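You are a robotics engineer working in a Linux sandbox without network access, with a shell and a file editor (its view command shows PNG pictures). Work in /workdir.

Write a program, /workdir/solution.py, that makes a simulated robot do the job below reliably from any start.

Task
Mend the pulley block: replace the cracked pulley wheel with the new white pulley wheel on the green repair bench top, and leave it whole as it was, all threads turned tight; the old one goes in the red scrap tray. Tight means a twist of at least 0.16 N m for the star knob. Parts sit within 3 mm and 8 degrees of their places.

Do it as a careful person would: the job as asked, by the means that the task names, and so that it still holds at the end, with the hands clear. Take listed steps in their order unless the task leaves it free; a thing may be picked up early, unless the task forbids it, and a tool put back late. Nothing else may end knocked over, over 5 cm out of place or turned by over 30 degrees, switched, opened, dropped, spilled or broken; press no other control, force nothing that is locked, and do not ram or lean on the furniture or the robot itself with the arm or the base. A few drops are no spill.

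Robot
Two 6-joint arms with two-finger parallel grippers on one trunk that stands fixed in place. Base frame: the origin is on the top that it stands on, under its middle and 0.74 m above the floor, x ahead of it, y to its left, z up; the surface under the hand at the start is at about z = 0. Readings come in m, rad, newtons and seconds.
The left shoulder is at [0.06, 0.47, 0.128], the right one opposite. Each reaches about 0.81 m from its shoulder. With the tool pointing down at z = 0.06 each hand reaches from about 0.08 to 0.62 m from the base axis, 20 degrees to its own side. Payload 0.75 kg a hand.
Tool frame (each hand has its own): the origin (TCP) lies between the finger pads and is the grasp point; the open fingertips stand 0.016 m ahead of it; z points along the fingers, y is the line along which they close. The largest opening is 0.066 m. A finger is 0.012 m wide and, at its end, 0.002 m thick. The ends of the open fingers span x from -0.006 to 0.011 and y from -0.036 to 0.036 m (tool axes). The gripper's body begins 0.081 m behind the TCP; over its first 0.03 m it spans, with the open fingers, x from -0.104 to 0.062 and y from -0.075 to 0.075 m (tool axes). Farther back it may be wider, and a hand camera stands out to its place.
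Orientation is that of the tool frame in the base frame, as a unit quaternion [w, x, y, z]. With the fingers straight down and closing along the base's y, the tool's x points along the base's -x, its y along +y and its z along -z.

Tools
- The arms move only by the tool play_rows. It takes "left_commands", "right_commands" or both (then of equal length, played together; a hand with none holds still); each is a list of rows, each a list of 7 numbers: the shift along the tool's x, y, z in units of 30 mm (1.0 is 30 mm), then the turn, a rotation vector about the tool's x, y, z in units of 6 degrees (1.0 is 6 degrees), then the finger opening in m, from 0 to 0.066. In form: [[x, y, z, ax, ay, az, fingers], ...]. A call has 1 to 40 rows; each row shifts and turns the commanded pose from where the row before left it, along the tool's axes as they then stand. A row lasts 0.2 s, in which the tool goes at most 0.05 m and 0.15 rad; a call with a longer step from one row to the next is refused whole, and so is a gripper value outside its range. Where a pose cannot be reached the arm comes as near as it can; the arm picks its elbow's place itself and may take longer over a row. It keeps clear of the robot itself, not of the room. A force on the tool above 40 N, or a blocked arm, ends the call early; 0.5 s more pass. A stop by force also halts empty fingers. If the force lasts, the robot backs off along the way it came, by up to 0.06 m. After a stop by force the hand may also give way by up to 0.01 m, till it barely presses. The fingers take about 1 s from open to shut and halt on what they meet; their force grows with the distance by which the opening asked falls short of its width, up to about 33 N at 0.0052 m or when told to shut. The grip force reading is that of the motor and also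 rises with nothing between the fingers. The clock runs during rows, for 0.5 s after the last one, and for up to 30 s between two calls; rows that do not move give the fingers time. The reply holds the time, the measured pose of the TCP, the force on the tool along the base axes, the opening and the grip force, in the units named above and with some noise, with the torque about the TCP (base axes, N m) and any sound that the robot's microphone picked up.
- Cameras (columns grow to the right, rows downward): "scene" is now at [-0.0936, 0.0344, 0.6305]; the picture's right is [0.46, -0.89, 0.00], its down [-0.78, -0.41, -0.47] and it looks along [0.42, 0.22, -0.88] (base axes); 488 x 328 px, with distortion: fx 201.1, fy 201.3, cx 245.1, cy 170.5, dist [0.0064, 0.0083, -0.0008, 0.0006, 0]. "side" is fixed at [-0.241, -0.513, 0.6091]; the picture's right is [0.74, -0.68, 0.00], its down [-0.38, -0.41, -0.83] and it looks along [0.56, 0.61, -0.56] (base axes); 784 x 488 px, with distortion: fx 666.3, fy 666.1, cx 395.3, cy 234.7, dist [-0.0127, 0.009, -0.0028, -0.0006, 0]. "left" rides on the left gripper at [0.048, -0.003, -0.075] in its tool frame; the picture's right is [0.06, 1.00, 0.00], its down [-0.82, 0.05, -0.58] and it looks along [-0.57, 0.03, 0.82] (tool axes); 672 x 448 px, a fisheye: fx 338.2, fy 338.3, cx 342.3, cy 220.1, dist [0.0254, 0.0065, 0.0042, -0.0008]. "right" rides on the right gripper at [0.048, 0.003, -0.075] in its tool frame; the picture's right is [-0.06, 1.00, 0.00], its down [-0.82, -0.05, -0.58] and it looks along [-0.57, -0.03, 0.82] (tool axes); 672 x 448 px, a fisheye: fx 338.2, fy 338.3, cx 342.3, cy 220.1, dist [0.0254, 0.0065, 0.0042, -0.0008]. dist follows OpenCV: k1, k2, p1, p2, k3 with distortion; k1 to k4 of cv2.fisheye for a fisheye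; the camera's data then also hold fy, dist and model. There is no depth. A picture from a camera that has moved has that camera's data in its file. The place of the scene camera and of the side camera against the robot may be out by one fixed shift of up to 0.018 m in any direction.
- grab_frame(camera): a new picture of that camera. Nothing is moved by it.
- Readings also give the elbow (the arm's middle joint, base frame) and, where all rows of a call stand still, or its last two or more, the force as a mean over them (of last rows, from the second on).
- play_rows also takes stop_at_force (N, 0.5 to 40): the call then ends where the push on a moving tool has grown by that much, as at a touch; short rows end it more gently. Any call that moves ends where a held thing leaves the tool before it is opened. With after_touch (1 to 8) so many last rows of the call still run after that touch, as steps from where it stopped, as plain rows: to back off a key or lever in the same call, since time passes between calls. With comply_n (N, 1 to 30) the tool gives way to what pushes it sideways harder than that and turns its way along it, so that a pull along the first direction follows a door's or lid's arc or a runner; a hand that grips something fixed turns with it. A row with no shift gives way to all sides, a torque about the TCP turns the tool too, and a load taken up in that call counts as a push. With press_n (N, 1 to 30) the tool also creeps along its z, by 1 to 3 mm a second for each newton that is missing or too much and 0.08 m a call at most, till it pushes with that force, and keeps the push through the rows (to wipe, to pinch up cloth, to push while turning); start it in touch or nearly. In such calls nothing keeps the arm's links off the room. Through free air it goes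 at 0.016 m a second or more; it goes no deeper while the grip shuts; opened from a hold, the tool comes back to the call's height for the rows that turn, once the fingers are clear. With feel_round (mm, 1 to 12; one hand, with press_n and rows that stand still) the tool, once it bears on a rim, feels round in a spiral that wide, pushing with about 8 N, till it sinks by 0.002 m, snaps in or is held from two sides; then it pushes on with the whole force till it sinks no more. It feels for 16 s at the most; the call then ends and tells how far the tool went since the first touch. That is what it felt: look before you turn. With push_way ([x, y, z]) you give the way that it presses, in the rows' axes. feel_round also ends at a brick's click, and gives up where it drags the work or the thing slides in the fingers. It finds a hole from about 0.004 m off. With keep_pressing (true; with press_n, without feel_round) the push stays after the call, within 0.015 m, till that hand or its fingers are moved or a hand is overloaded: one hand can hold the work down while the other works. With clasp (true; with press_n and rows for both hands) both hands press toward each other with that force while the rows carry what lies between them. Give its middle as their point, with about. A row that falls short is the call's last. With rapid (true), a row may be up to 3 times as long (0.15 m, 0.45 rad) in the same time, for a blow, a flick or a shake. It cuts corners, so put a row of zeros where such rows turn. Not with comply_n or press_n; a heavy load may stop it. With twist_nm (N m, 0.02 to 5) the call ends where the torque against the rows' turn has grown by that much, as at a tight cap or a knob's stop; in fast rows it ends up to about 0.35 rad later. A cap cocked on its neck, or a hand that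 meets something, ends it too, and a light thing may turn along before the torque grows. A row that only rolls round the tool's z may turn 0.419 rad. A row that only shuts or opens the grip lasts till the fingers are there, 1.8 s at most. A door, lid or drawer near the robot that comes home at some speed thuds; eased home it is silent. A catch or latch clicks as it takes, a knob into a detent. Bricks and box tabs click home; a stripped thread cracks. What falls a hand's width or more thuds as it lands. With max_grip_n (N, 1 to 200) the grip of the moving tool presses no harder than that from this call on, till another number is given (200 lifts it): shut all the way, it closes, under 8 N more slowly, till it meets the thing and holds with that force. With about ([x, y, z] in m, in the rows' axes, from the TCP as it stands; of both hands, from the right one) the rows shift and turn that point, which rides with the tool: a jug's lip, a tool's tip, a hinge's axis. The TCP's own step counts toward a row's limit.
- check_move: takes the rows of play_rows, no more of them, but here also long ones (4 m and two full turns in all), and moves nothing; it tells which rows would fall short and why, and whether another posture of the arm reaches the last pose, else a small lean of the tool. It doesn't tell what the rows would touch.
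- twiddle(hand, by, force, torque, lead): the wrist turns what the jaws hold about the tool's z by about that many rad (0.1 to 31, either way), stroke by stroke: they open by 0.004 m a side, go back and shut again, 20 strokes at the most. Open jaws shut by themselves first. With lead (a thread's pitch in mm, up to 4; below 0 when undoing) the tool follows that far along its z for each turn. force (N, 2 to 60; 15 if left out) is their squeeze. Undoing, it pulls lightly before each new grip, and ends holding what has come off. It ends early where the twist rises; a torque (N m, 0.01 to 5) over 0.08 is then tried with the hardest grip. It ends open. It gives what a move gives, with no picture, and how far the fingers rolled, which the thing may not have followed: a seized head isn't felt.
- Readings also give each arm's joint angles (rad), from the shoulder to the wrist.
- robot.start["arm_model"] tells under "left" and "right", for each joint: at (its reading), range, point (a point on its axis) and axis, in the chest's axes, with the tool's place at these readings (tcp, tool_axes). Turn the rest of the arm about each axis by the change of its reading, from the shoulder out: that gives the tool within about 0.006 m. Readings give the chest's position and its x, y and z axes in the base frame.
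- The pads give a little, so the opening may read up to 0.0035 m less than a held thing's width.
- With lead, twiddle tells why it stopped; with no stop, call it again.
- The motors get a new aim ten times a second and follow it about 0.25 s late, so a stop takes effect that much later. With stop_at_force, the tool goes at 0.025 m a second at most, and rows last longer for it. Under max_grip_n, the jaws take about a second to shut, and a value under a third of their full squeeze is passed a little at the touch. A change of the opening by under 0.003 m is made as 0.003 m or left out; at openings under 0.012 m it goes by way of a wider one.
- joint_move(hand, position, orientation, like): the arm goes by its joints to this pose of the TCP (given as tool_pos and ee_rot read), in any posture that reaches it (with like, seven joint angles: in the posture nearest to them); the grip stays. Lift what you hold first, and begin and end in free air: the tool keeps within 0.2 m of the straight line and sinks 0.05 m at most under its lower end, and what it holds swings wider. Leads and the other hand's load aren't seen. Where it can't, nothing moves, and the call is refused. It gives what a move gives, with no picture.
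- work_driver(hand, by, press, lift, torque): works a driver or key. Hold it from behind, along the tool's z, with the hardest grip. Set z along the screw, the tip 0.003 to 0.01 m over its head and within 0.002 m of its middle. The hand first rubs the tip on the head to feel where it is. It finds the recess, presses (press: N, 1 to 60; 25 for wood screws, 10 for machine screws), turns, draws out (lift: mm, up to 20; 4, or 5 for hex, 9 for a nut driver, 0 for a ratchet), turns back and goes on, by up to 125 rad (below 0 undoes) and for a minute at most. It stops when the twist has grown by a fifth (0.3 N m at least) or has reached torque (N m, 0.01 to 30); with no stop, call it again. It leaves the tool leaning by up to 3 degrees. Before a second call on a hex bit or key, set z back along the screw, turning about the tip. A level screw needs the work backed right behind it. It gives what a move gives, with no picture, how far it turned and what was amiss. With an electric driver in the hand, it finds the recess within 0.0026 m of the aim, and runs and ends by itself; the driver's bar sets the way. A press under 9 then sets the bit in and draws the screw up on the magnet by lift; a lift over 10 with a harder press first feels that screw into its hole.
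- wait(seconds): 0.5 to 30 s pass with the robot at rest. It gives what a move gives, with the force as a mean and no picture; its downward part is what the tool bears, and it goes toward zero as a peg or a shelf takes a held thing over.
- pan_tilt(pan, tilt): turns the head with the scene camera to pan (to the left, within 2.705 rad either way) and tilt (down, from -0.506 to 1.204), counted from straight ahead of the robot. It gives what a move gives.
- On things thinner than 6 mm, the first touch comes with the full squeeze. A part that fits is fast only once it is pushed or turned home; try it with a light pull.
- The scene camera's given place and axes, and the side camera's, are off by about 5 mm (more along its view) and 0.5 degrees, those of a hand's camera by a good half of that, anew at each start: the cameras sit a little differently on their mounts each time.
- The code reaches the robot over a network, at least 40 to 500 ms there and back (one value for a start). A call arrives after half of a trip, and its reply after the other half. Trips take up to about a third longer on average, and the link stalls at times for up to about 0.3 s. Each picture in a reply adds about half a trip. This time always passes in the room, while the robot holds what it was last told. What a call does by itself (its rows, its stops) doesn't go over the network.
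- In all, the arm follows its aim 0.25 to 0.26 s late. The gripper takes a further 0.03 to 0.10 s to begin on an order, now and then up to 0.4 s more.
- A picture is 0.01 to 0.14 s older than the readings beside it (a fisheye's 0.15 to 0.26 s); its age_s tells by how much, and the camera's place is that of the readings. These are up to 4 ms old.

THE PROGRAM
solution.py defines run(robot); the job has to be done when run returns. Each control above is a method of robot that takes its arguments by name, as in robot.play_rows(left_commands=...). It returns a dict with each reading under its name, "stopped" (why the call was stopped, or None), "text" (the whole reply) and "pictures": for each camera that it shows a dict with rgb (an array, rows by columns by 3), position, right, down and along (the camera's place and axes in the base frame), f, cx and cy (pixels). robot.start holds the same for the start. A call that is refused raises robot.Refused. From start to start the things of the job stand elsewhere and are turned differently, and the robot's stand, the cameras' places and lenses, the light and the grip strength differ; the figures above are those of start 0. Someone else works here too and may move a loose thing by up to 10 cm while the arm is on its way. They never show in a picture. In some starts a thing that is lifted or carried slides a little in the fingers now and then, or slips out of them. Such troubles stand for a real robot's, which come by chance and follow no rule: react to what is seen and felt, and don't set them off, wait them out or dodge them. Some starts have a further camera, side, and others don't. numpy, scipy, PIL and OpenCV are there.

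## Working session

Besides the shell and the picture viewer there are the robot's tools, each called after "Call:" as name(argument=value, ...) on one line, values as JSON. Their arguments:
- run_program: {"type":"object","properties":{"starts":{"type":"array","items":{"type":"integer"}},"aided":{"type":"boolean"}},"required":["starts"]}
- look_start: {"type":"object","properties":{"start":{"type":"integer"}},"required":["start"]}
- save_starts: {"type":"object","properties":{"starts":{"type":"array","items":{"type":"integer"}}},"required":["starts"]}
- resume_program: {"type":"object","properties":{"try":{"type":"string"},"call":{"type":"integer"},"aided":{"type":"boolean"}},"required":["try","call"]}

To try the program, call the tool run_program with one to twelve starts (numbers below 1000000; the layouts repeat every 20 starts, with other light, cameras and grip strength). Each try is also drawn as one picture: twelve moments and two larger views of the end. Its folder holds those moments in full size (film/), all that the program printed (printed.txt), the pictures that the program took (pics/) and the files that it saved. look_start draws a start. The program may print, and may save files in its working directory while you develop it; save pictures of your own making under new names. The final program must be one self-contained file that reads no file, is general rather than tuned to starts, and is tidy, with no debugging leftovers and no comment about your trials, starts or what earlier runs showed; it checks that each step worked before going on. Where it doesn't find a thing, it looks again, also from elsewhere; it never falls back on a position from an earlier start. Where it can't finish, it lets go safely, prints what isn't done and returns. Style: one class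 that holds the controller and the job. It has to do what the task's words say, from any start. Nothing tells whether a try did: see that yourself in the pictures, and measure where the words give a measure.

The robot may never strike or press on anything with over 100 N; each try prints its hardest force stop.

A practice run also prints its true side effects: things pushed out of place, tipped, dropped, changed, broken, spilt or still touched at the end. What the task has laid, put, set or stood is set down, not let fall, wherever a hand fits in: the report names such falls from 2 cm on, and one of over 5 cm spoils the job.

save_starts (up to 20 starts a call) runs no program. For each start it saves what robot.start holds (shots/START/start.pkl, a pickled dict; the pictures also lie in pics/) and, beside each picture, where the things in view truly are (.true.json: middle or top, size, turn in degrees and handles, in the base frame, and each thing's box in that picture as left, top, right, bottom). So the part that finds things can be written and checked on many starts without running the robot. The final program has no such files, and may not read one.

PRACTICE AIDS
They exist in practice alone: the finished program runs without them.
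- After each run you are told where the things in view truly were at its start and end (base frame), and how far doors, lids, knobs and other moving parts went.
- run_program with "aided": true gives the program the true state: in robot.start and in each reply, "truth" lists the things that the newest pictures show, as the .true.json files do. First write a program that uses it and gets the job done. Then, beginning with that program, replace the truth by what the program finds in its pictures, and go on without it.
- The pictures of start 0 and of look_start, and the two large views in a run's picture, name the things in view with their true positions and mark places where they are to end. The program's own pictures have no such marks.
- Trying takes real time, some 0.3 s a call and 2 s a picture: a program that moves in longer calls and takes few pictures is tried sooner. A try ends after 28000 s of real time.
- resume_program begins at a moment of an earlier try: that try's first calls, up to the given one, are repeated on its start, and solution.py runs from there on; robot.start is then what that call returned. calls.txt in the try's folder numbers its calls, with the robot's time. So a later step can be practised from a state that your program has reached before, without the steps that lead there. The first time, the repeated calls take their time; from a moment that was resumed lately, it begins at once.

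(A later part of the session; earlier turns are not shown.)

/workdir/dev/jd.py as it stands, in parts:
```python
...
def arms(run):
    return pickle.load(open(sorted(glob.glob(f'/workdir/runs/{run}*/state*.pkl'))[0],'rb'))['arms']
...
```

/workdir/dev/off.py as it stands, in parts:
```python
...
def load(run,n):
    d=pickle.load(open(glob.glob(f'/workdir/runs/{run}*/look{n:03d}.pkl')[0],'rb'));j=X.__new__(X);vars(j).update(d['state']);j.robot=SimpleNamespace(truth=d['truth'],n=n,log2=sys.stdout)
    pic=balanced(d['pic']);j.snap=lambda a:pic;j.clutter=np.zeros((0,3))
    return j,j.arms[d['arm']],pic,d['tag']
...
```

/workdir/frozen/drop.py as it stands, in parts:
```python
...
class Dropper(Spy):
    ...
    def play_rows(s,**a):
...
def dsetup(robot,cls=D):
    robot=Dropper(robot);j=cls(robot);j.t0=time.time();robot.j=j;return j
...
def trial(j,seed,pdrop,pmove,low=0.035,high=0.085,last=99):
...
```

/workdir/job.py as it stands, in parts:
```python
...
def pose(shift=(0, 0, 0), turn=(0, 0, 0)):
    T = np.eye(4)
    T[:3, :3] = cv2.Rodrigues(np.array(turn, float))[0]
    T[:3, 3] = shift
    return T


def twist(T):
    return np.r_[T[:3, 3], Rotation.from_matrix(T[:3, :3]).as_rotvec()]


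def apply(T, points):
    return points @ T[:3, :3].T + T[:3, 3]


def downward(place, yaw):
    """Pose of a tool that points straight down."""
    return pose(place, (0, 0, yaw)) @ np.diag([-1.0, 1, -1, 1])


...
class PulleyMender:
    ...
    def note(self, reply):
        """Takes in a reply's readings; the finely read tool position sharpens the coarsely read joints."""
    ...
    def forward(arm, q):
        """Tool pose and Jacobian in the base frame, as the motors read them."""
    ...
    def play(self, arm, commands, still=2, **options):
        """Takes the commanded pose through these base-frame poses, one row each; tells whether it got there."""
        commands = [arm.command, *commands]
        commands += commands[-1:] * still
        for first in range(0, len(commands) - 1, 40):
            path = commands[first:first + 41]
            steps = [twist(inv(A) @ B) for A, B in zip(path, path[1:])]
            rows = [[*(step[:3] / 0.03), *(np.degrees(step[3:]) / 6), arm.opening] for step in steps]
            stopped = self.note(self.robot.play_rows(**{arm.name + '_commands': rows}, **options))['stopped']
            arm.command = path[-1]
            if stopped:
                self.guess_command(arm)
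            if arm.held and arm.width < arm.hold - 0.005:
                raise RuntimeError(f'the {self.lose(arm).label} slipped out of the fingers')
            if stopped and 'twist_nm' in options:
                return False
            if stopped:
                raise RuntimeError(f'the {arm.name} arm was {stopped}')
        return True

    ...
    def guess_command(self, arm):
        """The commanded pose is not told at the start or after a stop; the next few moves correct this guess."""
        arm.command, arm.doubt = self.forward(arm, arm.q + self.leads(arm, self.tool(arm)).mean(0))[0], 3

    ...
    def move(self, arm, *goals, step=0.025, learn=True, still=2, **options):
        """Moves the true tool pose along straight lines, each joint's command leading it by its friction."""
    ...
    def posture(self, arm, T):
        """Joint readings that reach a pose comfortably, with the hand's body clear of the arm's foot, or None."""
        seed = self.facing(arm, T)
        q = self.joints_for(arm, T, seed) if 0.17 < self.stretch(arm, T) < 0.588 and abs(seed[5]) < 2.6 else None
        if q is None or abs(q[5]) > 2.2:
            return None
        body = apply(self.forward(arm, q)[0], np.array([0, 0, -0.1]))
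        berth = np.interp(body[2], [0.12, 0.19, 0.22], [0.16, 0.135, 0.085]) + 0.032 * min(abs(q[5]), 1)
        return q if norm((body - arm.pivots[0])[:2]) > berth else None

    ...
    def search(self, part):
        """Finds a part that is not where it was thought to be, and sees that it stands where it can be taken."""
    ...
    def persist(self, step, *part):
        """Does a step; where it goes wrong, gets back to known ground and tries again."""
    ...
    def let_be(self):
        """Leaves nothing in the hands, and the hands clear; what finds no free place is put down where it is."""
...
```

```bash
cd /workdir; for d in runs/035*; do echo $d; grep -v " block " $d/log.txt | cut -c1-170; cat $d/printed.txt; done
```

```text
runs/035_start209
  25 CHECKPOINT 0 prepare [] clock 65.0 wall 84
  25 SEARCH new wheel
  31 places 3 [[-144.0, 278.0, 10.0], [-379.0, 496.0, 4.0]]
  31 LYING wheel views 3 overlap 0.90 middle [-136.11  278.16   10.  ] tilt 0 az 0 low 1.8 cpu 0.1 TRUTH [([-1, 46, 38], 0), ([-138, 281, 10], 0)]
  31 stands True [0.86, 0.88, 0.92]
  31 NO ROOM new wheel [-135.15  277.78   -0.93]
  31 stray room 32.3
  37 picked stray, lean 18 tcp [-130.94  274.14   61.2 ] w 0.0578 F [1.3, -1.2, -4.6] q6 0.33
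  42 tipped out, lean 17 tcp [-168.84  115.43   66.27] w 0.066 F [0.0, -0.2, -4.2] q6 -1.21
  48 places 3 [[-162.0, 114.0, 16.0], [59.0, -98.0, 94.0]]
  48 LYING wheel views 3 overlap 0.94 middle [-162.    113.25   10.  ] tilt 0 az 0 low 1.8 cpu 0.1 TRUTH [([-1, 46, 38], 0), ([-164, 116, 10], 0)]
  48 stands True [0.87, 0.92, 0.96]
  48 FOUND new wheel  [-161.41  113.23   -0.73] [([-1, 46, 38], 0), ([-164, 116, 10], 0)]
  50 locate new wheel True [-162.19  113.35    0.13] change [-0.78  0.11  0.86  0.  ] [0.91]
  53 gripped new wheel [ 4.06  0.   18.92] tcp [-162.44  109.35   19.06] w 0.0578 F [0.2, -0.3, -0.1] q6 -0.03
  55 held new wheel [ 4.23  0.06 18.16] change [-0.18  0.06  0.76 -0.   -1.02  0.  ] foot [91.84 91.41 39.67] [0.93]
  57 set down -0.1 tcp [88.47 87.23 18.05] w 0.0578 F [0.8, -0.7, 7.4] q6 -1.43
  61 locate new wheel True [91.88 89.95 -0.82] change [ 0.3  -0.17 -0.82 -0.  ] [0.95]
  61 CHECKPOINT 1 test ['new wheel'] clock 156.4 wall 189
DONE
runs/035_start229
  25 CHECKPOINT 0 prepare [] clock 68.3 wall 87
  25 SEARCH new wheel
  31 places 3 [[-135.0, 276.0, 10.0]]
  31 LYING wheel views 3 overlap 0.92 middle [-135.37  277.68    8.2 ] tilt 0 az 0 low 0.0 cpu 0.1 TRUTH [([-1, 44, 38], 0), ([-137, 279, 10], 0)]
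  31 stands True [0.85, 0.86, 0.94]
  31 NO ROOM new wheel [-134.73  277.42   -1.7 ]
  31 stray room 16.2
  43 picked stray, lean 17 tcp [-136.81  272.18   20.56] w 0.0659 F [-0.8, 0.4, 3.0] q6 -0.41
  43 SEARCH FAILED the fingers did not get down round the new wheel [([-1, 44, 38], 0), ([-137, 279, 10], 0)]
  43 FREE HANDS
  46 SEARCH new wheel
  52 places 3 [[-135.0, 277.0, 10.0]]
  52 LYING wheel views 3 overlap 0.92 middle [-135.48  277.42    8.2 ] tilt 0 az 0 low 0.0 cpu 0.1 TRUTH [([-1, 44, 38], 0), ([-137, 279, 10], 0)]
  52 stands True [0.89, 0.87, 0.96]
  52 NO ROOM new wheel [-134.8   277.62   -1.79]
  52 stray room 23.1
  62 picked stray, lean 17 tcp [-137.42  272.72   63.78] w 0.0578 F [0.1, -0.7, -4.8] q6 -0.39
  67 tipped out, lean 17 tcp [-167.65  116.05   70.85] w 0.0659 F [-0.5, -1.2, -3.6] q6 -1.21
  73 places 3 [[-159.0, 114.0, 10.0], [59.0, -101.0, 94.0]]
  73 LYING wheel views 3 overlap 0.94 middle [-160.55  114.      8.2 ] tilt 0 az 0 low 0.0 cpu 0.1 TRUTH [([-1, 44, 38], 0), ([-161, 116, 10], 0)]
  73 stands True [0.91, 0.94, 0.98]
  73 FOUND new wheel  [-159.6   114.68   -1.56] [([-1, 44, 38], 0), ([-161, 116, 10], 0)]
  75 locate new wheel True [-160.27  114.85   -0.1 ] change [-0.66  0.16  1.46  0.  ] [0.93]
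  79 gripped new wheel [ 1.92  0.   18.54] tcp [-161.81  112.7    18.41] w 0.0575 F [-0.1, -2.3, 0.7] q6 -0.02
  81 held new wheel [ 3.43  0.14 17.18] change [-1.51  0.14  1.36 -0.   -4.88 -0.  ] foot [89.51 91.35 52.34] [0.94]
  83 held new wheel [ 3.28  0.17 17.38] change [ 0.15  0.03 -0.2  -0.   -2.13 -0.  ] foot [94.07 86.6  13.37] [0.98]
  83 FREE HANDS
  86 held new wheel [ 3.37  0.14 17.24] change [-0.08 -0.03  0.13 -0.   -0.54 -0.  ] foot [94.82 87.79 47.43] [0.95]
  88 held new wheel [ 3.26  0.17 17.4 ] change [ 0.1   0.03 -0.16 -0.   -0.44 -0.  ] foot [92.45 89.16 10.25] [0.97]
  88 FREE HANDS
  91 held new wheel [ 3.36  0.14 17.25] change [-0.1  -0.03  0.15 -0.    0.22  0.  ] foot [92.41 89.93 46.92] [0.95]
  93 set down 0.7 tcp [88.18 88.16 17.92] w 0.0575 F [-0.1, 0.5, 5.9] q6 -1.42
  97 locate new wheel True [90.65 91.11 -0.31] change [-0.11  0.64 -0.31 -0.  ] [0.95]
  100 locate new wheel True [90.67 90.82 -0.35] change [ 0.02 -0.29 -0.04  0.  ] [0.95]
  105 gripped new wheel [ 3.78  0.   18.26] tcp [91.54 94.64 17.92] w 0.0578 F [-0.1, 0.9, 0.0] q6 1.96
  107 held new wheel [ 4.17  0.14 17.42] change [-0.39  0.14  0.83 -0.    0.81  0.  ] foot [89.44 90.32 41.28] [0.98]
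  109 set down 0.7 tcp [87.22 87.93 18.15] w 0.0578 F [-0.4, -0.8, 7.6] q6 -1.43
  113 locate new wheel True [90.25 90.93 -0.54] change [-0.02  0.18 -0.54 -0.  ] [0.97]
  113 CHECKPOINT 1 test ['new wheel'] clock 274.6 wall 323
Trying again, because the fingers did not get down round the new wheel.
Trying again, because the new wheel did not come all the way down.
Trying again, because the new wheel did not come all the way down.
DONE
runs/035_start249
  25 CHECKPOINT 0 prepare [] clock 58.0 wall 79
  25 SEARCH new wheel
  31 places 3 [[-135.0, 278.0, 10.0]]
  31 LYING wheel views 3 overlap 0.93 middle [-135.09  277.5     9.  ] tilt 0 az 0 low 0.8 cpu 0.1 TRUTH [([-1, 44, 39], 0), ([-137, 279, 11], 0)]
  31 stands True [0.91, 0.92, 0.97]
  31 NO ROOM new wheel [-134.19  277.97   -1.35]
  31 stray room 18.0
  42 picked stray, lean 18 tcp [-136.45  274.53   59.8 ] w 0.0578 F [0.7, 0.0, -4.2] q6 -0.42
  47 tipped out, lean 17 tcp [-169.69  116.4    67.29] w 0.0659 F [-0.5, -0.1, -3.9] q6 -1.19
  53 places 3 [[-162.0, 114.0, 10.0], [59.0, -104.0, 94.0]]
  53 LYING wheel views 3 overlap 0.93 middle [-162.    113.25   10.  ] tilt 0 az 0 low 1.8 cpu 0.1 TRUTH [([-1, 44, 39], 0), ([-163, 114, 11], 0)]
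  53 stands True [0.85, 0.96, 0.95]
  53 FOUND new wheel  [-161.56  112.46   -1.18] [([-1, 44, 39], 0), ([-163, 114, 11], 0)]
  55 locate new wheel True [-161.87  113.12   -0.13] change [-0.31  0.66  1.05  0.  ] [0.96]
  61 gripped new wheel [ 5.45  0.   18.8 ] tcp [-163.2   107.85   18.68] w 0.0578 F [0.1, 2.7, -0.4] q6 -0.29
  63 held new wheel [ 5.63  0.12 17.78] change [-0.18  0.12  1.02 -0.    0.23 -0.  ] foot [-102.55  235.5    39.64] [0.94]
  65 set down 0.6 tcp [-102.37  226.82   18.41] w 0.0578 F [-0.7, 0.8, 16.3] q6 -0.39
  69 locate new wheel True [-102.04  232.17   -0.11] change [ 0.26 -0.14 -0.11 -0.  ] [0.91]
  69 CHECKPOINT 1 test ['new wheel'] clock 145.8 wall 179
DONE
runs/035_start269
  25 CHECKPOINT 0 prepare [] clock 58.0 wall 79
  25 SEARCH new wheel
  31 places 3 [[-135.0, 275.0, 10.0]]
  31 LYING wheel views 3 overlap 0.93 middle [-135.81  277.01    8.2 ] tilt 0 az 0 low 0.0 cpu 0.1 TRUTH [([2, 45, 37], 0), ([-136, 279, 9], 0)]
  31 stands True [0.76, 0.83, 0.98]
  31 NO ROOM new wheel [-135.34  277.87   -2.  ]
  31 stray room 28.0
  38 picked stray, lean 18 tcp [-131.97  274.3    58.33] w 0.0575 F [0.0, 0.4, -5.1] q6 0.37
  44 tipped out, lean 18 tcp [-167.74  113.47   66.48] w 0.066 F [1.0, -0.4, -4.0] q6 -1.19
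  50 places 3 [[-162.0, 111.0, 10.0], [59.0, -101.0, 94.0], [-351.0, -113.0, 10.0]]
  50 LYING wheel views 3 overlap 0.93 middle [-162.75  112.55    9.  ] tilt 0 az 0 low 0.8 cpu 0.1 TRUTH [([2, 45, 37], 0), ([-162, 113, 9], 0)]
  50 stands True [0.89, 0.9, 0.96]
  50 FOUND new wheel  [-161.91  112.34   -1.81] [([2, 45, 37], 0), ([-162, 113, 9], 0)]
  52 locate new wheel True [-162.34  112.9    -0.41] change [-0.42  0.56  1.4   0.  ] [0.94]
  57 gripped new wheel [ 3.21  0.   17.5 ] tcp [-162.92  109.6    17.07] w 0.0575 F [-0.4, 2.1, -1.0] q6 -0.03
  59 held new wheel [ 2.9   0.08 16.28] change [ 0.31  0.08  1.22  0.   -4.03  0.  ] foot [89.57 90.01 41.35] [0.95]
  61 set down 0.7 tcp [89.1  85.26 16.95] w 0.0575 F [1.8, -1.2, 11.1] q6 -1.43
  65 locate new wheel True [90.98 86.94  0.03] change [-0.24 -0.29  0.03  0.  ] [0.96]
  65 CHECKPOINT 1 test ['new wheel'] clock 143.3 wall 181
DONE
```

```bash
cd /workdir/dev; cat > t_j.py <<'EOF'
from dbg import *
import glob
f=open(glob.glob(f'/workdir/runs/{sys.argv[1]}*/joints.pkl')[0],'rb');lo,hi=int(sys.argv[2]),int(sys.argv[3])
np.set_printoptions(precision=0)
while True:
    try: d=pickle.load(f)
    except EOFError: break
    if lo<=d['n']<=hi and d['path'] and d['path'][-1] is not None:
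        print(d['n'],d['arm'][0],d['tag'][:30].ljust(30),'tcp',np.round(d['tool'][:3,3]*1e3,1).tolist(),'dq',(d['q']-d['q0'])*1e3,'lag',(d['path'][-1]-d['q'])*1e3,'lead',d['lead'][:,1:3].T.ravel()*1e3,'F',np.array(d['F']))
EOF
python t_j.py 035_start229 26 93; grep -E "short|meet" ../runs/035_start229/texts.txt | cut -c1-300 | head -30
```

```text
26 l play:move:travel               tcp [-101.9, 309.7, 127.3] dq [ -283. -1104.  1117.    -3.   -42. -1084.] lag [  7. -12.  -4.  -3.   1.   3.] lead [-26.  -4. -21. -14.] F [ 2. -3.  1.]
28 l play:move:travel               tcp [-152.1, 321.8, 190.7] dq [ 301. -158. -150.    3.  326. 1499.] lag [23. -9. -3. -4. -1. 22.] lead [-14.  -3. -17.  -4.] F [ 2. -2.  0.]
30 l play:move:travel               tcp [-182.3, 279.9, 126.1] dq [ 340.  158.  154.   -2. -316. 1541.] lag [ 7. 13. -7. -5. -9.  6.] lead [-12.  -2. -17.  -4.] F [0. 0. 2.]
32 l play:move:travel               tcp [-138.9, 272.6, 65.8] dq [  -61.   390.    16.  -183.  -146. -2042.] lag [  7.  15. -10.  -7.  -4.  12.] lead [-11.   9. -17.  -6.] F [ 0. -1.  2.]
33 l play:move:settle               tcp [-137.6, 271.0, 40.5] dq [ -10.   85.   37.   -7. -117.   23.] lag [  9.   9.  -2. -11.  -5.  14.] lead [-12.  11. -18.  -6.] F [-0. -1.  2.]
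34 l play:move:lower_round          tcp [-138.0, 271.5, 25.2] dq [  1.  52.  24.  -7. -72.  14.] lag [ 15.  38.  10. -20. -47.  28.] lead [-12.  10. -18.  -5.] F [ 1. -1.  2.]
35 l play:move:settle               tcp [-138.0, 271.7, 23.6] dq [ 0.  5.  3. -1. -8.  2.] lag [ 14.  37.   8. -19. -44.  27.] lead [-12.  10. -18.  -5.] F [ 0. -1.  3.]
36 l play:move:settle               tcp [-138.1, 271.8, 23.5] dq [ 1.  0.  0. -0. -0.  0.] lag [ 14.  37.   8. -19. -44.  27.] lead [-12.  10. -18.  -5.] F [-0.  0.  2.]
37 l play:move:settle               tcp [-138.1, 272.0, 23.5] dq [-0.  0.  0. -0.  0.  0.] lag [ 14.  37.   7. -19. -44.  27.] lead [-12.  10. -18.  -5.] F [ 1. -0.  2.]
38 l play:move:settle               tcp [-137.9, 271.8, 22.3] dq [ 0.  5.  1. -2. -6. -0.] lag [ 14.  38.   8. -19. -47.  30.] lead [-12.  16. -17.  -3.] F [-0. -1.  3.]
39 l play:move:settle               tcp [-137.7, 271.6, 21.2] dq [-0.  5.  0. -1. -5. -0.] lag [ 14.  37.   9. -20. -48.  32.] lead [-12.  20. -16.  -2.] F [ 1. -1.  1.]
40 l play:move:settle               tcp [-137.7, 271.6, 21.0] dq [-0.  0.  1. -0. -2.  0.] lag [ 14.  39.  10. -21. -50.  34.] lead [-12.  23. -16.  -0.] F [ 0. -1.  2.]
41 l play:move:settle               tcp [-137.8, 272.0, 20.8] dq [-0. -0.  1.  0. -0. -0.] lag [ 14.  41.  10. -22. -54.  36.] lead [-11.  25. -16.   1.] F [-1.  0.  2.]
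42 l play:move:settle               tcp [-136.8, 272.1, 20.8] dq [-5. -0.  0. -2. -1.  0.] lag [ 20.  43.  11. -22. -56.  37.] lead [-11.  27. -15.   2.] F [-0.  0.  2.]
43 l play:move:settle               tcp [-136.8, 272.2, 20.6] dq [-0.  2. -0. -0. -0.  0.] lag [ 21.  43.  12. -22. -58.  39.] lead [-11.  29. -15.   3.] F [-1.  0.  3.]
44 l play:grip:free_hands           tcp [-136.0, 272.4, 26.2] dq [ -5. -17. -10.   3.  31. -18.] lag [ 16.  26.   5. -12. -51.  33.] lead [-11.  30. -15.   3.] F [-0.  0. -4.]
45 l play:move:rise                 tcp [-135.5, 270.1, 73.5] dq [  -5. -142.  -85.   23.  213.  -59.] lag [ 16.  15.   9.  -9. -42.  24.] lead [-11.  30. -15.   3.] F [-0.  1. -4.]
46 r play:grip:free_hands           tcp [1.8, -443.7, 200.7] dq [ 0. -0. -0.  0. -1.  2.] lag [ -8.  -9. -13.  -1.   3.  -9.] lead [-14.  -3. -23.  -4.] F [0. 0. 0.]
47 l play:move:travel               tcp [-101.3, 309.7, 134.0] dq [-554. -372.  -21.  173.  138. -953.] lag [ 14.   5.  29.  -5. -56.  11.] lead [-1. 30.  3.  4.] F [ 1.  1. -3.]
49 l play:move:travel               tcp [-148.4, 316.6, 196.1] dq [ 290. -143. -148.    5.  291. 1497.] lag [ 42. -18.  31.  -9. -38.  36.] lead [-2. 30.  4.  8.] F [ 1.  0. -3.]
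51 l play:move:travel               tcp [-176.3, 272.4, 130.6] dq [ 323.  171.  147.   -9. -311. 1515.] lag [ 29.  10.  33.  -9. -50.  29.] lead [-5. 31.  5.  9.] F [ 1. -0.  2.]
53 l play:move:travel               tcp [-134.9, 272.1, 69.7] dq [  -85.   363.    24.  -154.  -124. -1956.] lag [ 27.  37.  17. -13. -54.  41.] lead [-4. 27.  4.  9.] F [0. 0. 2.]
54 l play:move:settle               tcp [-135.8, 272.3, 43.0] dq [   6.   76.   49.   -9. -122.   31.] lag [ 22.  37.  14. -13. -52.  32.] lead [-2. 29.  4.  9.] F [0. 0. 2.]
55 l play:move:lower_round          tcp [-137.7, 272.9, 19.0] dq [   9.   80.   38.   -9. -113.   26.] lag [ 13.  39.  10. -16. -53.  29.] lead [-2. 30.  4.  9.] F [ 1. -2.  2.]
56 l play:move:settle               tcp [-136.5, 273.8, 17.7] dq [-10.   7.   0.  -0.  -4.   2.] lag [ 12.  36.  11. -16. -55.  28.] lead [-2. 31.  4.  9.] F [-1. -1.  3.]
57 l play:move:settle               tcp [-138.4, 272.7, 17.2] dq [14.  1.  0.  0. -3.  2.] lag [  9.  35.  11. -11. -53.  19.] lead [-2. 31.  4.  9.] F [1. 2. 4.]
58 l play:move:settle               tcp [-138.3, 272.9, 17.2] dq [ -7.  -0.  -0.   5.   0. -12.] lag [  5.  36.  11. -16. -54.  23.] lead [-2. 31.  4.  9.] F [-2. -2.  5.]
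59 l play:move:settle               tcp [-137.5, 272.9, 17.4] dq [-2. -0. -0. -4. -0.  7.] lag [  6.  36.  11. -18. -54.  32.] lead [-2. 31.  4.  9.] F [ 0. -1. -0.]
60 l play:move:settle               tcp [-136.2, 272.6, 17.2] dq [-5.  0.  0. -3. -4. -0.] lag [ 11.  36.  11. -15. -51.  32.] lead [-2. 32.  4.  9.] F [-0. -2.  3.]
61 l play:grip:pick_stray           tcp [-136.4, 273.1, 19.1] dq [ -2. -10.  -0.   3.   9.  -9.] lag [ 16.  25.   7. -14. -47.  29.] lead [-2. 32.  4.  9.] F [ 0. -2. -0.]
62 l play:move:pick_stray           tcp [-137.4, 272.7, 63.8] dq [   7. -147.  -70.   19.  209.  -45.] lag [ 17.  12.   5.  -9. -43.  28.] lead [-2. 32.  4.  9.] F [ 0. -1. -5.]
63 l play:move:travel               tcp [-166.1, 111.4, 75.6] dq [ 278.  311. -367. -181. -155. -835.] lag [ 17.  22.  11. -27. -29.  40.] lead [ 1. 32.  4.  9.] F [0. 1. 0.]
64 l play:move:tip_out              tcp [-165.9, 113.4, 32.0] dq [   5.   97.   62.  -44. -136.   75.] lag [ 18.  24.  13. -29. -38.  43.] lead [ 1. 19. -4.  5.] F [ 0. -1.  2.]
65 l play:move:tip_out              tcp [-167.7, 113.1, 23.2] dq [  5.  22.   9.  -9. -30.  20.] lag [ 14.  24.  15. -32. -42.  42.] lead [ 2. 21. -3.  8.] F [0. 0. 2.]
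66 l play:grip:tip_out              tcp [-169.0, 114.2, 22.4] dq [-0. -0.  2. 10. -1. -9.] lag [ 10.  12.   1. -28. -28.  36.] lead [ 2. 21. -3.  8.] F [ 0.  2. -2.]
67 l play:move:tip_out              tcp [-167.6, 116.0, 70.8] dq [  -5. -119.  -54.   43.  157.  -79.] lag [ 14.   9.  -8. -25. -25.  32.] lead [ 2. 21. -2.  8.] F [-0. -1. -4.]
68 l play:move:travel               tcp [-118.7, 134.5, 125.6] dq [-360. -133.  -89.  327.  171.  -50.] lag [  9.  -3.  17.  -9. -43.  16.] lead [ 7. 21. -6.  8.] F [ 1. -4. -1.]
70 l play:move:travel               tcp [-164.9, 157.2, 127.0] dq [ 149. -110.  103.    5.   -4. 1340.] lag [ 17.   0.  22. -12. -42.  21.] lead [ 3. 21. -6.  7.] F [ 1. -5. -0.]
72 l play:move:travel               tcp [-204.3, 124.1, 124.7] dq [ 146.  111. -100.    2.   -7. 1346.] lag [ 18.  11.   6. -13. -39.  19.] lead [ 4. 25. -2. 13.] F [ 0.  4. -0.]
74 l play:move:travel               tcp [-158.4, 111.3, 57.5] dq [ -155.   156.    77.     3.  -234. -1451.] lag [ 12.  18.  15. -14. -42.  14.] lead [ 1. 18.  0. 15.] F [-1. -1.  2.]
76 l play:move:settle               tcp [-160.4, 112.4, 45.1] dq [  6.  21.  25.   0. -49.  -3.] lag [ 15.  27.  12. -20. -47.  15.] lead [ 2. 18. -3. 12.] F [-0.  0.  3.]
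77 l play:move:lower_round          tcp [-161.3, 111.8, 20.4] dq [  3.  59.  29.  -0. -88.   0.] lag [  9.  24.  12. -19. -46.  14.] lead [ 2. 20. -2. 12.] F [ 0. -0.  2.]
78 l play:move:settle               tcp [-160.3, 111.6, 18.3] dq [-0.  7.  0. -7. -5.  0.] lag [  6.  21.   5. -13. -46.  12.] lead [ 2. 20. -2. 12.] F [-1.  1.  1.]
79 l play:grip:close_on             tcp [-161.8, 112.7, 18.4] dq [ 7.  0. -1. -5.  7. 14.] lag [  5.  11.   6. -14. -42.   8.] lead [ 2. 20. -3. 12.] F [-0. -2.  1.]
80 l play:move:travel               tcp [87.1, 89.0, 69.5] dq [ -617.   250.  -578.    14.   323. -1417.] lag [  6.   7.  -2.  -5. -35.   7.] lead [ 2. 21. -2. 13.] F [-3.  4.  0.]
82 l play:move:set_down             tcp [91.6, 84.5, 30.8] dq [  -0.   68.   36.   -2. -118.   10.] lag [ 11.   3.  13. -10. -38.  12.] lead [-14.  -2. -19. -12.] F [1. 0. 2.]
84 l play:move:rise                 tcp [92.8, 84.5, 73.7] dq [ -2. -49. -81.  -0. 150.  -3.] lag [  7. -29.   4.  -4. -32.   9.] lead [-14.  -2. -19. -12.] F [ 0. -1. -4.]
85 l play:move:travel               tcp [92.2, 85.6, 64.7] dq [ -0.  -4.  40.  -1. -57.   0.] lag [ 12.  -1.  12.  -3. -32.   6.] lead [-25.  -3.  -7. -10.] F [1. 0. 2.]
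87 l play:move:set_down             tcp [89.9, 87.0, 27.6] dq [   4.   52.   56.   -6. -103.    5.] lag [ 13.   5.  12.  -6. -33.  13.] lead [-25.  -2.  -6.   2.] F [ 1. -1.  2.]
89 l play:move:rise                 tcp [91.5, 87.3, 75.3] dq [ -4. -68. -69.   2. 138.  -5.] lag [ 10. -26.   2.  -6. -27.  11.] lead [-25.  -2.  -6.   2.] F [ 0. -1. -5.]
90 l play:move:travel               tcp [89.8, 87.8, 64.2] dq [  0.   8.  29.   4. -41.  -4.] lag [ 14.   8.   9.  -4. -31.  14.] lead [-25.  -2.  -3.   2.] F [ 1. -0.  2.]
92 l play:move:set_down             tcp [87.8, 88.9, 24.7] dq [   5.   60.   52.   -7. -104.   11.] lag [ 14.   8.   2.  -6. -28.  14.] lead [-25.   0.  -3.   4.] F [ 0. -0.  2.]
93 l play:move:set_down             tcp [88.2, 88.2, 17.9] dq [  0.  12.   6.   0. -21.   3.] lag [ 13.   6.   3.  -6. -25.   5.] lead [-25.   1.  -3.   4.] F [-0.  0.  6.]
34 play_rows {'stop_at_force': 22} t=101.2 stopped=None ["left hand out of reach, approached as far as the arm can: row 2 (row 2: the arm would meet the robot's body; short by 0.008 m and 0.0 rad)"]
35 play_rows {} t=102.3 stopped=None ["left hand out of reach, approached as far as the arm can: row 1 (row 1: the arm would meet the robot's body; short by 0.008 m and 0.0 rad)"]
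36 play_rows {} t=103.5 stopped=None ["left hand out of reach, approached as far as the arm can: row 1 (row 1: the arm would meet the robot's body; short by 0.006 m and 0.0 rad)"]
```

```bash
cd /workdir; grep -H "out of reach" runs/02[4-9]*/texts.txt runs/03[0-5]*/texts.txt | sed 's/runs\///; s/\/texts.txt//; s/play_rows.*approached as far as the arm can//' | cut -c1-190 | head -50; cat runs/032*/texts.txt | sed 's/^[0-9]* //; s/{[^}]*}//; s/t=[0-9.]*//; s/[0-9.-]\+/N/g' | sort | uniq -c | sort -rn | cut -c1-220 | head -30
cat > solution.py <<'EOF'
import sys; sys.path[:0]=['/workdir/frozen']
import job,re
sys.path[1:1]=['/workdir/dev']
from drop import *
def run(robot):
    j=PulleyMender(robot);a=j.arms['left']
    T0=downward((0.2,0.25,0.12),-1.0);j.move(a,T0)
    f=open('probe.txt','w')
    def probe(path,ds):
        steps=[twist(inv(A)@B) for A,B in zip(path,path[1:])]
        rows=[[*(s[:3]/0.03),*(np.degrees(s[3:])/6),0.066] for s in steps]
        try: t=robot.check_move(left_commands=rows)['text']
        except robot.Refused as e: return str(e)[:50]
        m=re.search(r'\(row (\d+): ([^;]*); short by ([\d.]+)',t)
        return 'ok' if not m else '%.3f%s'%(ds[int(m[1])-1]+float(m[3]),'' if 'body' in m[2] else '*')
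    for z in (0.012,0.06):
      for lean in (0,0.305,0.61,-0.305,-0.61):
        out=[]
        for roll in np.arange(-1.75,1.8,0.35):
            bear=-1.1;way=np.array([np.cos(bear),np.sin(bear),0]);ds=np.arange(0.3,0.03,-0.01)
            out.append(probe([a.command]+[downward(np.array([.06,.47,z])+d*way,bear+roll)@pose(turn=(0,lean,0)) for d in ds],ds))
        print('foot',z,lean,*out,file=f,flush=True)
EOF
```

```text
024_start70:82 : row 20 (row 20: the arm would meet the robot's body; short by 0.009 m and 0.017 rad)"]
024_start70:86 : row 2 (row 2: the arm would meet the robot's body; short by 0.011 m and 0.105 rad)"]
024_start70:87 : row 1 (row 1: the arm would meet the robot's body; short by 0.008 m and 0.087 rad)"]
024_start70:88 : row 1 (row 1: the arm would meet the robot's body; short by 0.01 m and 0.087 rad)"]
024_start70:89 : row 1 (row 1: the arm would meet the robot's body; short by 0.009 m and 0.087 rad)"]
024_start70:90 : row 1 (row 1: the arm would meet the robot's body; short by 0.01 m and 0.087 rad)"]
024_start70:91 : row 1 (row 1: the arm would meet the robot's body; short by 0.01 m and 0.087 rad)"]
024_start70:92 : row 1 (row 1: the arm would meet the robot's body; short by 0.01 m and 0.087 rad)"]
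024_start70:93 : row 1 (row 1: the arm would meet the robot's body; short by 0.009 m and 0.087 rad)"]
024_start70:94 : row 1 (row 1: the arm would meet the robot's body; short by 0.011 m and 0.087 rad)"]
024_start70:95 : row 1 (row 1: the arm would meet the robot's body; short by 0.01 m and 0.087 rad)"]
024_start70:96 : row 1 (row 1: the arm would meet the robot's body; short by 0.01 m and 0.087 rad)"]
024_start70:97 : row 1 (row 1: the arm would meet the robot's body; short by 0.01 m and 0.087 rad)"]
024_start70:98 : row 1 (row 1: the arm would meet the robot's body; short by 0.01 m and 0.087 rad)"]
024_start70:99 : row 1 (row 1: the arm would meet the robot's body; short by 0.009 m and 0.087 rad)"]
024_start70:100 : row 1 (row 1: the arm would meet the robot's body; short by 0.009 m and 0.087 rad)"]
024_start70:101 : row 1 (row 1: the arm would meet the robot's body; short by 0.01 m and 0.087 rad)"]
024_start70:102 : row 1 (row 1: the arm would meet the robot's body; short by 0.01 m and 0.087 rad)"]
024_start70:103 : row 1 (row 1: the arm would meet the robot's body; short by 0.01 m and 0.087 rad)"]
024_start70:104 : row 1 (row 1: the arm would meet the robot's body; short by 0.009 m and 0.087 rad)"]
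024_start70:105 : row 1 (row 1: the arm would meet the robot's body; short by 0.01 m and 0.087 rad)"]
024_start70:108 : row 1 (row 1: the arm would meet the robot's body; short by 0.005 m and 0.017 rad)"]
024_start70:137 : row 20 (row 20: the arm would meet the robot's body; short by 0.013 m and 0.035 rad)"]
024_start70:141 : row 1 (row 1: the arm would meet the robot's body; short by 0.004 m and 0.0 rad)"]
024_start70:142 : row 1 (row 1: the arm would meet the robot's body; short by 0.019 m and 0.105 rad)"]
024_start70:143 : row 1 (row 1: the arm would meet the robot's body; short by 0.009 m and 0.105 rad)"]
024_start70:144 : row 1 (row 1: the arm would meet the robot's body; short by 0.009 m and 0.105 rad)"]
024_start70:145 : row 1 (row 1: the arm would meet the robot's body; short by 0.009 m and 0.105 rad)"]
024_start70:146 : row 1 (row 1: the arm would meet the robot's body; short by 0.009 m and 0.105 rad)"]
024_start70:147 : row 1 (row 1: the arm would meet the robot's body; short by 0.009 m and 0.105 rad)"]
024_start70:148 : row 1 (row 1: the arm would meet the robot's body; short by 0.009 m and 0.105 rad)"]
024_start70:149 : row 1 (row 1: the arm would meet the robot's body; short by 0.01 m and 0.105 rad)"]
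024_start70:150 : row 1 (row 1: the arm would meet the robot's body; short by 0.009 m and 0.105 rad)"]
024_start70:151 : row 1 (row 1: the arm would meet the robot's body; short by 0.01 m and 0.105 rad)"]
024_start70:152 : row 1 (row 1: the arm would meet the robot's body; short by 0.01 m and 0.105 rad)"]
024_start70:153 : row 1 (row 1: the arm would meet the robot's body; short by 0.01 m and 0.105 rad)"]
024_start70:154 : row 1 (row 1: the arm would meet the robot's body; short by 0.01 m and 0.105 rad)"]
024_start70:155 : row 1 (row 1: the arm would meet the robot's body; short by 0.01 m and 0.105 rad)"]
024_start70:156 : row 1 (row 1: the arm would meet the robot's body; short by 0.011 m and 0.105 rad)"]
024_start70:157 : row 1 (row 1: the arm would meet the robot's body; short by 0.011 m and 0.105 rad)"]
024_start70:158 : row 1 (row 1: the arm would meet the robot's body; short by 0.01 m and 0.105 rad)"]
024_start70:159 : row 1 (row 1: the arm would meet the robot's body; short by 0.01 m and 0.105 rad)"]
024_start70:160 : row 1 (row 1: the arm would meet the robot's body; short by 0.01 m and 0.105 rad)"]
024_start70:163 : row 1 (row 1: the arm would meet the robot's body; short by 0.003 m and 0.017 rad)"]
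024_start72:106 : row 20 (row 20: the arm would meet the robot's body; short by 0.015 m and 0.035 rad)"]
024_start72:110 : row 2 (row 2: the arm would meet the robot's body; short by 0.006 m and 0.07 rad)"]
024_start72:111 : row 1 (row 1: the arm would meet the robot's body; short by 0.008 m and 0.105 rad)"]
024_start72:112 : row 1 (row 1: the arm would meet the robot's body; short by 0.008 m and 0.105 rad)"]
024_start72:113 : row 1 (row 1: the arm would meet the robot's body; short by 0.007 m and 0.105 rad)"]
024_start72:114 : row 1 (row 1: the arm would meet the robot's body; short by 0.006 m and 0.105 rad)"]
   4492 play_rows   stopped=None []
   1462 grab_frame  None stopped=None []
     15 pan_tilt   stopped=None []
      4 play_rows   stopped=None ['heard: thud']
      3 play_rows   stopped=stopped in row N (left hand): the held thing left the tool; the commanded pose is now the measured one ['stopped in row N (left hand): the held thing left the tool; the commanded pose is now t
      1 play_rows   stopped=stopped in row N (left hand): the force on the tool changed by as much as was asked; the commanded pose now lies on the row's line, as far along as the tool got ["stopped in row N (left hand):
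```

Call:
run_program(starts=[9], aided=true)

```text
start 9: the program ran to its end; ended at 29 s after 111 calls; force stops 0; side effects: none; picture: runs/036_start9/film.png
truly, at the start (base frame, m): white pulley wheel middle [0.25, 0.1, 0.037], turned -90.0 degrees; white pulley wheel middle [0.114, 0.335, 0.009], turned -32.0 degrees; cover plate middle [0.25, 0.057, 0.058], turned -90.0 degrees; thick washer middle [0.25, 0.1, 0.066], turned -90.0 degrees; thick washer middle [0.25, 0.014, 0.066], turned -90.0 degrees; star knob middle [0.25, 0.1, 0.084], turned -90.0 degrees; star knob middle [0.25, 0.014, 0.084], turned -90.0 degrees; cracked pulley wheel middle [0.25, 0.015, 0.037], turned -90.0 degrees; red scrap tray top [0.169, -0.146, 0.004], turned -105.0 degrees; pulley leaflet middle [0.499, 0.063, 0.133], turned -100.0 degrees; axle plate middle [0.25, 0.057, 0.047], turned -90.0 degrees; tap body middle [0.318, -0.312, 0.032], turned -90.0 degrees; valve stem middle [0.23, -0.288, 0.041], turned -90.0 degrees; red scrap tray middle [0.169, -0.146, 0.016], turned -105.0 degrees; valve stem middle [0.23, -0.333, 0.041], turned -90.0 degrees; black gasket middle [0.23, -0.374, 0.039], turned -90.0 degrees
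truly, at the end (base frame, m): white pulley wheel middle [0.25, 0.1, 0.037], turned -90.0 degrees; white pulley wheel middle [0.114, 0.335, 0.009], turned -32.0 degrees; cover plate middle [0.25, 0.057, 0.058], turned -90.0 degrees; thick washer middle [0.25, 0.1, 0.066], turned -90.0 degrees; thick washer middle [0.25, 0.014, 0.066], turned -90.0 degrees; star knob middle [0.25, 0.1, 0.084], turned -90.0 degrees; star knob middle [0.25, 0.014, 0.084], turned -90.0 degrees; cracked pulley wheel middle [0.25, 0.015, 0.037], turned -90.0 degrees; red scrap tray top [0.169, -0.146, 0.004], turned -105.0 degrees; axle plate middle [0.25, 0.057, 0.047], turned -90.0 degrees; tap body middle [0.318, -0.312, 0.032], turned -90.0 degrees; valve stem middle [0.23, -0.288, 0.041], turned -90.0 degrees; red scrap tray middle [0.169, -0.146, 0.016], turned -105.0 degrees; pulley leaflet middle [0.499, 0.063, 0.133], turned -100.0 degrees; valve stem middle [0.23, -0.333, 0.041], turned -90.0 degrees; yellow welcome box lid flap middle [-0.117, 0.315, 0.002], turned to 0.0 degrees (shut 90.0, open 0.0)
truly, parts that move: yellow welcome box lid flap turns from 90 (shut) to 0 (open) degrees: 0 at the start, 0 to 0 on the way, 0 at the end
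```

```bash
cd /workdir; cut -c1-420 runs/036_start9/probe.txt
```

```text
foot 0.012 0 0.184 0.184 0.174 0.159 0.164 0.165 0.157 0.172 0.184 0.184 0.185
foot 0.012 0.305 0.184 0.173 0.160 0.147 0.130 0.122 0.140 0.159 0.171 0.184 0.194
foot 0.012 0.61 0.184 0.168 0.150 0.135 0.119 0.115 0.130 0.146 0.163 0.180 0.195
foot 0.012 -0.305 0.182 0.194 0.192 0.181 0.196 0.196 0.181 0.190 0.196 0.184 0.171
foot 0.012 -0.61 0.180 0.195 0.214 0.206 0.212 0.211 0.202 0.214 0.199 0.184 0.167
foot 0.06 0 0.162 0.167 0.159 0.147 0.134 0.129 0.145 0.159 0.166 0.164 0.165
foot 0.06 0.305 0.162 0.161 0.150 0.140 0.126 0.126 0.140 0.152 0.161 0.164 0.171
foot 0.06 0.61 0.166 0.157 0.150 0.140 0.128 0.130 0.142 0.150 0.159 0.164 0.178
foot 0.06 -0.305 0.162 0.173 0.169 0.159 0.148 0.137 0.155 0.169 0.172 0.164 0.160
foot 0.06 -0.61 0.162 0.178 0.189 0.180 0.170 0.182 0.185 0.188 0.180 0.167 0.155
```

```bash
cd /workdir; python - <<'EOF'
s=open('job.py').read()
def rep(a,b):
    global s
    assert s.count(a)==1,a
    s=s.replace(a,b)
rep("""        body = apply(self.forward(arm, q)[0], np.array([0, 0, -0.1]))
        berth = np.interp(body[2], [0.12, 0.19, 0.22], [0.16, 0.135, 0.085]) + 0.032 * min(abs(q[5]), 1)
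""","""        body = apply(self.forward(arm, q)[0], np.array([0, 0, -0.07]))
        berth = np.interp(body[2], [0.15, 0.19], [0.17, 0.085]) + min(0.039 * abs(seed[5]), 0.027)
""")
rep("""            stopped = self.note(self.robot.play_rows(**{arm.name + '_commands': rows}, **options))['stopped']
            arm.command = path[-1]
            if stopped:
                self.guess_command(arm)
            if arm.held and arm.width < arm.hold - 0.005:
""","""            reply = self.note(self.robot.play_rows(**{arm.name + '_commands': rows}, **options))
            stopped, arm.command = reply['stopped'], path[-1]
            if stopped or 'out of reach' in reply['text']:
                self.guess_command(arm)
            if arm.held and (arm.width < arm.hold - 0.005 or 'left the tool' in reply['text']):
""")
rep('''        """The commanded pose is not told at the start or after a stop; the next few moves correct this guess."""''',
'''        """The commanded pose is not told at the start or where a move fell short; the next moves correct this guess."""''')
open('job.py','w').write(s)
EOF
awk 'length>120' job.py; grep -h "left the tool" runs/0[23]*/texts.txt | cut -c1-200 | head -20; cd dev; python fake.py $(seq 0 19) 2>&1 | cut -c1-200
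```

```text
67 play_rows {'max_grip_n': 15} t=162.0 stopped=stopped in row 4 (left hand): the held thing left the tool; the commanded pose is now the measured one ['stopped in row 4 (left hand): the held thing le
67 play_rows {'max_grip_n': 15} t=164.6 stopped=stopped in row 13 (left hand): the held thing left the tool; the commanded pose is now the measured one ['stopped in row 13 (left hand): the held thing 
228 play_rows {} t=532.2 stopped=stopped in row 8 (right hand): the held thing left the tool; the commanded pose is now the measured one ['stopped in row 8 (right hand): the held thing left the tool; 
174 play_rows {} t=417.9 stopped=stopped in row 6 (left hand): the held thing left the tool; the commanded pose is now the measured one ['stopped in row 6 (left hand): the held thing left the tool; th
257 play_rows {} t=571.5 stopped=stopped in row 5 (left hand): the held thing left the tool; the commanded pose is now the measured one ['stopped in row 5 (left hand): the held thing left the tool; th
286 play_rows {} t=637.6 stopped=stopped in row 3 (left hand): the held thing left the tool; the commanded pose is now the measured one ['stopped in row 3 (left hand): the held thing left the tool; th
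369 play_rows {} t=792.3 stopped=stopped in row 8 (left hand): the held thing left the tool; the commanded pose is now the measured one ['stopped in row 8 (left hand): the held thing left the tool; th
437 play_rows {} t=898.1 stopped=stopped in row 8 (left hand): the held thing left the tool; the commanded pose is now the measured one ['stopped in row 8 (left hand): the held thing left the tool; th
171 play_rows {} t=414.9 stopped=stopped in row 5 (left hand): the held thing left the tool; the commanded pose is now the measured one ['stopped in row 5 (left hand): the held thing left the tool; th
96 play_rows {} t=272.9 stopped=stopped in row 6 (right hand): the held thing left the tool; the commanded pose is now the measured one ['stopped in row 6 (right hand): the held thing left the tool; t
245 play_rows {} t=609.8 stopped=stopped in row 5 (left hand): the held thing left the tool; the commanded pose is now the measured one ['stopped in row 5 (left hand): the held thing left the tool; th
524 play_rows {} t=1030.3 stopped=stopped in row 3 (left hand): the held thing left the tool; the commanded pose is now the measured one ['stopped in row 3 (left hand): the held thing left the tool; t
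533 play_rows {} t=1058.3 stopped=stopped in row 6 (left hand): the held thing left the tool; the commanded pose is now the measured one ['stopped in row 6 (left hand): the held thing left the tool; t
244 play_rows {} t=608.4 stopped=stopped in row 8 (left hand): the held thing left the tool; the commanded pose is now the measured one ['stopped in row 8 (left hand): the held thing left the tool; th
0 left need [False, False] [array([-102.,   -6.])] [array([-102.,   -6.]), array([-102.,   -6.])] 2.1
1 left need [False, False] [array([-102.,    6.])] [array([-102.,   -6.]), array([-102.,   -6.])] 2.4
2 left need [False, False] [array([-102.,   -6.])] [array([-102.,   -6.]), array([-102.,   -6.])] 2.1
3 left need [False, False] [array([-102.,    6.])] [array([-102.,    6.]), array([-102.,    6.])] 2.1
4 left need [False, False] [array([-102.,   -6.])] [array([-102.,   -6.]), array([-102.,   -6.])] 1.6
5 left need [False, False] [array([-102.,   -6.])] [array([-114.,   -6.]), array([-114.,   -6.])] 2.6
6 left need [False, False] [array([-102.,   -6.])] [array([-90.,  -6.]), array([-90.,  -6.])] 1.9
7 left need [False, False] [array([-102.,   -6.])] [array([-102.,   -6.]), array([-102.,   -6.])] 1.9
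8 left need [False, False] [array([-102.,  -66.])] [array([-102.,  -66.]), 'no room new wheel'] 2.7
9 left need [False, True] [array([-102.,    6.])] [array([-102.,    6.]), array([-102.,    6.])] 2.2
10 left need [False, False] [array([-102.,   -6.])] [array([-102.,  -18.]), array([-102.,  -18.])] 2.4
11 left need [True, False] [array([-102.,  -42.])] [array([-102.,  -42.]), array([-102.,  -42.])] 2.6
12 left need [False, False] [array([-102.,    6.])] [array([-102.,    6.]), array([-102.,    6.])] 2.3
13 right need [False, False] [array([-102.,  -18.])] [array([-102.,  -18.]), array([-102.,    6.])] 2.5
14 left need [False, False] [array([-102.,   -6.])] [array([-102.,   -6.]), array([-102.,   -6.])] 2.3
15 right need [False, True] [array([-102.,    6.])] [array([-90.,   6.]), array([-90.,   6.])] 4.4
16 left need [False, False] [array([-102.,    6.])] [array([-90.,   6.]), array([-90.,   6.])] 2.6
17 left need [False, False] [array([-102.,   -6.])] [array([-102.,   -6.]), array([-102.,   -6.])] 2.4
18 left need [False, False] [array([ 90., -54.])] [array([ 90., -54.]), array([-90., -18.])] 2.7
19 left need [True, False] [array([-102.,  -42.])] [array([-102.,  -42.]), array([-102.,  -42.])] 2.9
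```

```bash
cd /workdir; cp job.py dev/exp3.py dev/drop.py frozen/; cp job.py dev/job_v11.py; cat > solution.py <<'EOF'
import sys; sys.path[:0]=['/workdir/frozen']
import job
sys.path[1:1]=['/workdir/dev']
from drop import *
def run(robot):
    seed=int(abs(robot.start['left_tool_pos'][0])*1e4)
    j=dsetup(robot)
    try:
        j.persist(j.prepare);trial(j,seed,0.6,0.15,0.025,0.1)
    except RuntimeError as e:
        print('GAVE UP',e);j.robot.plan=None;j.let_be()
EOF
```

```text
(no output)
```

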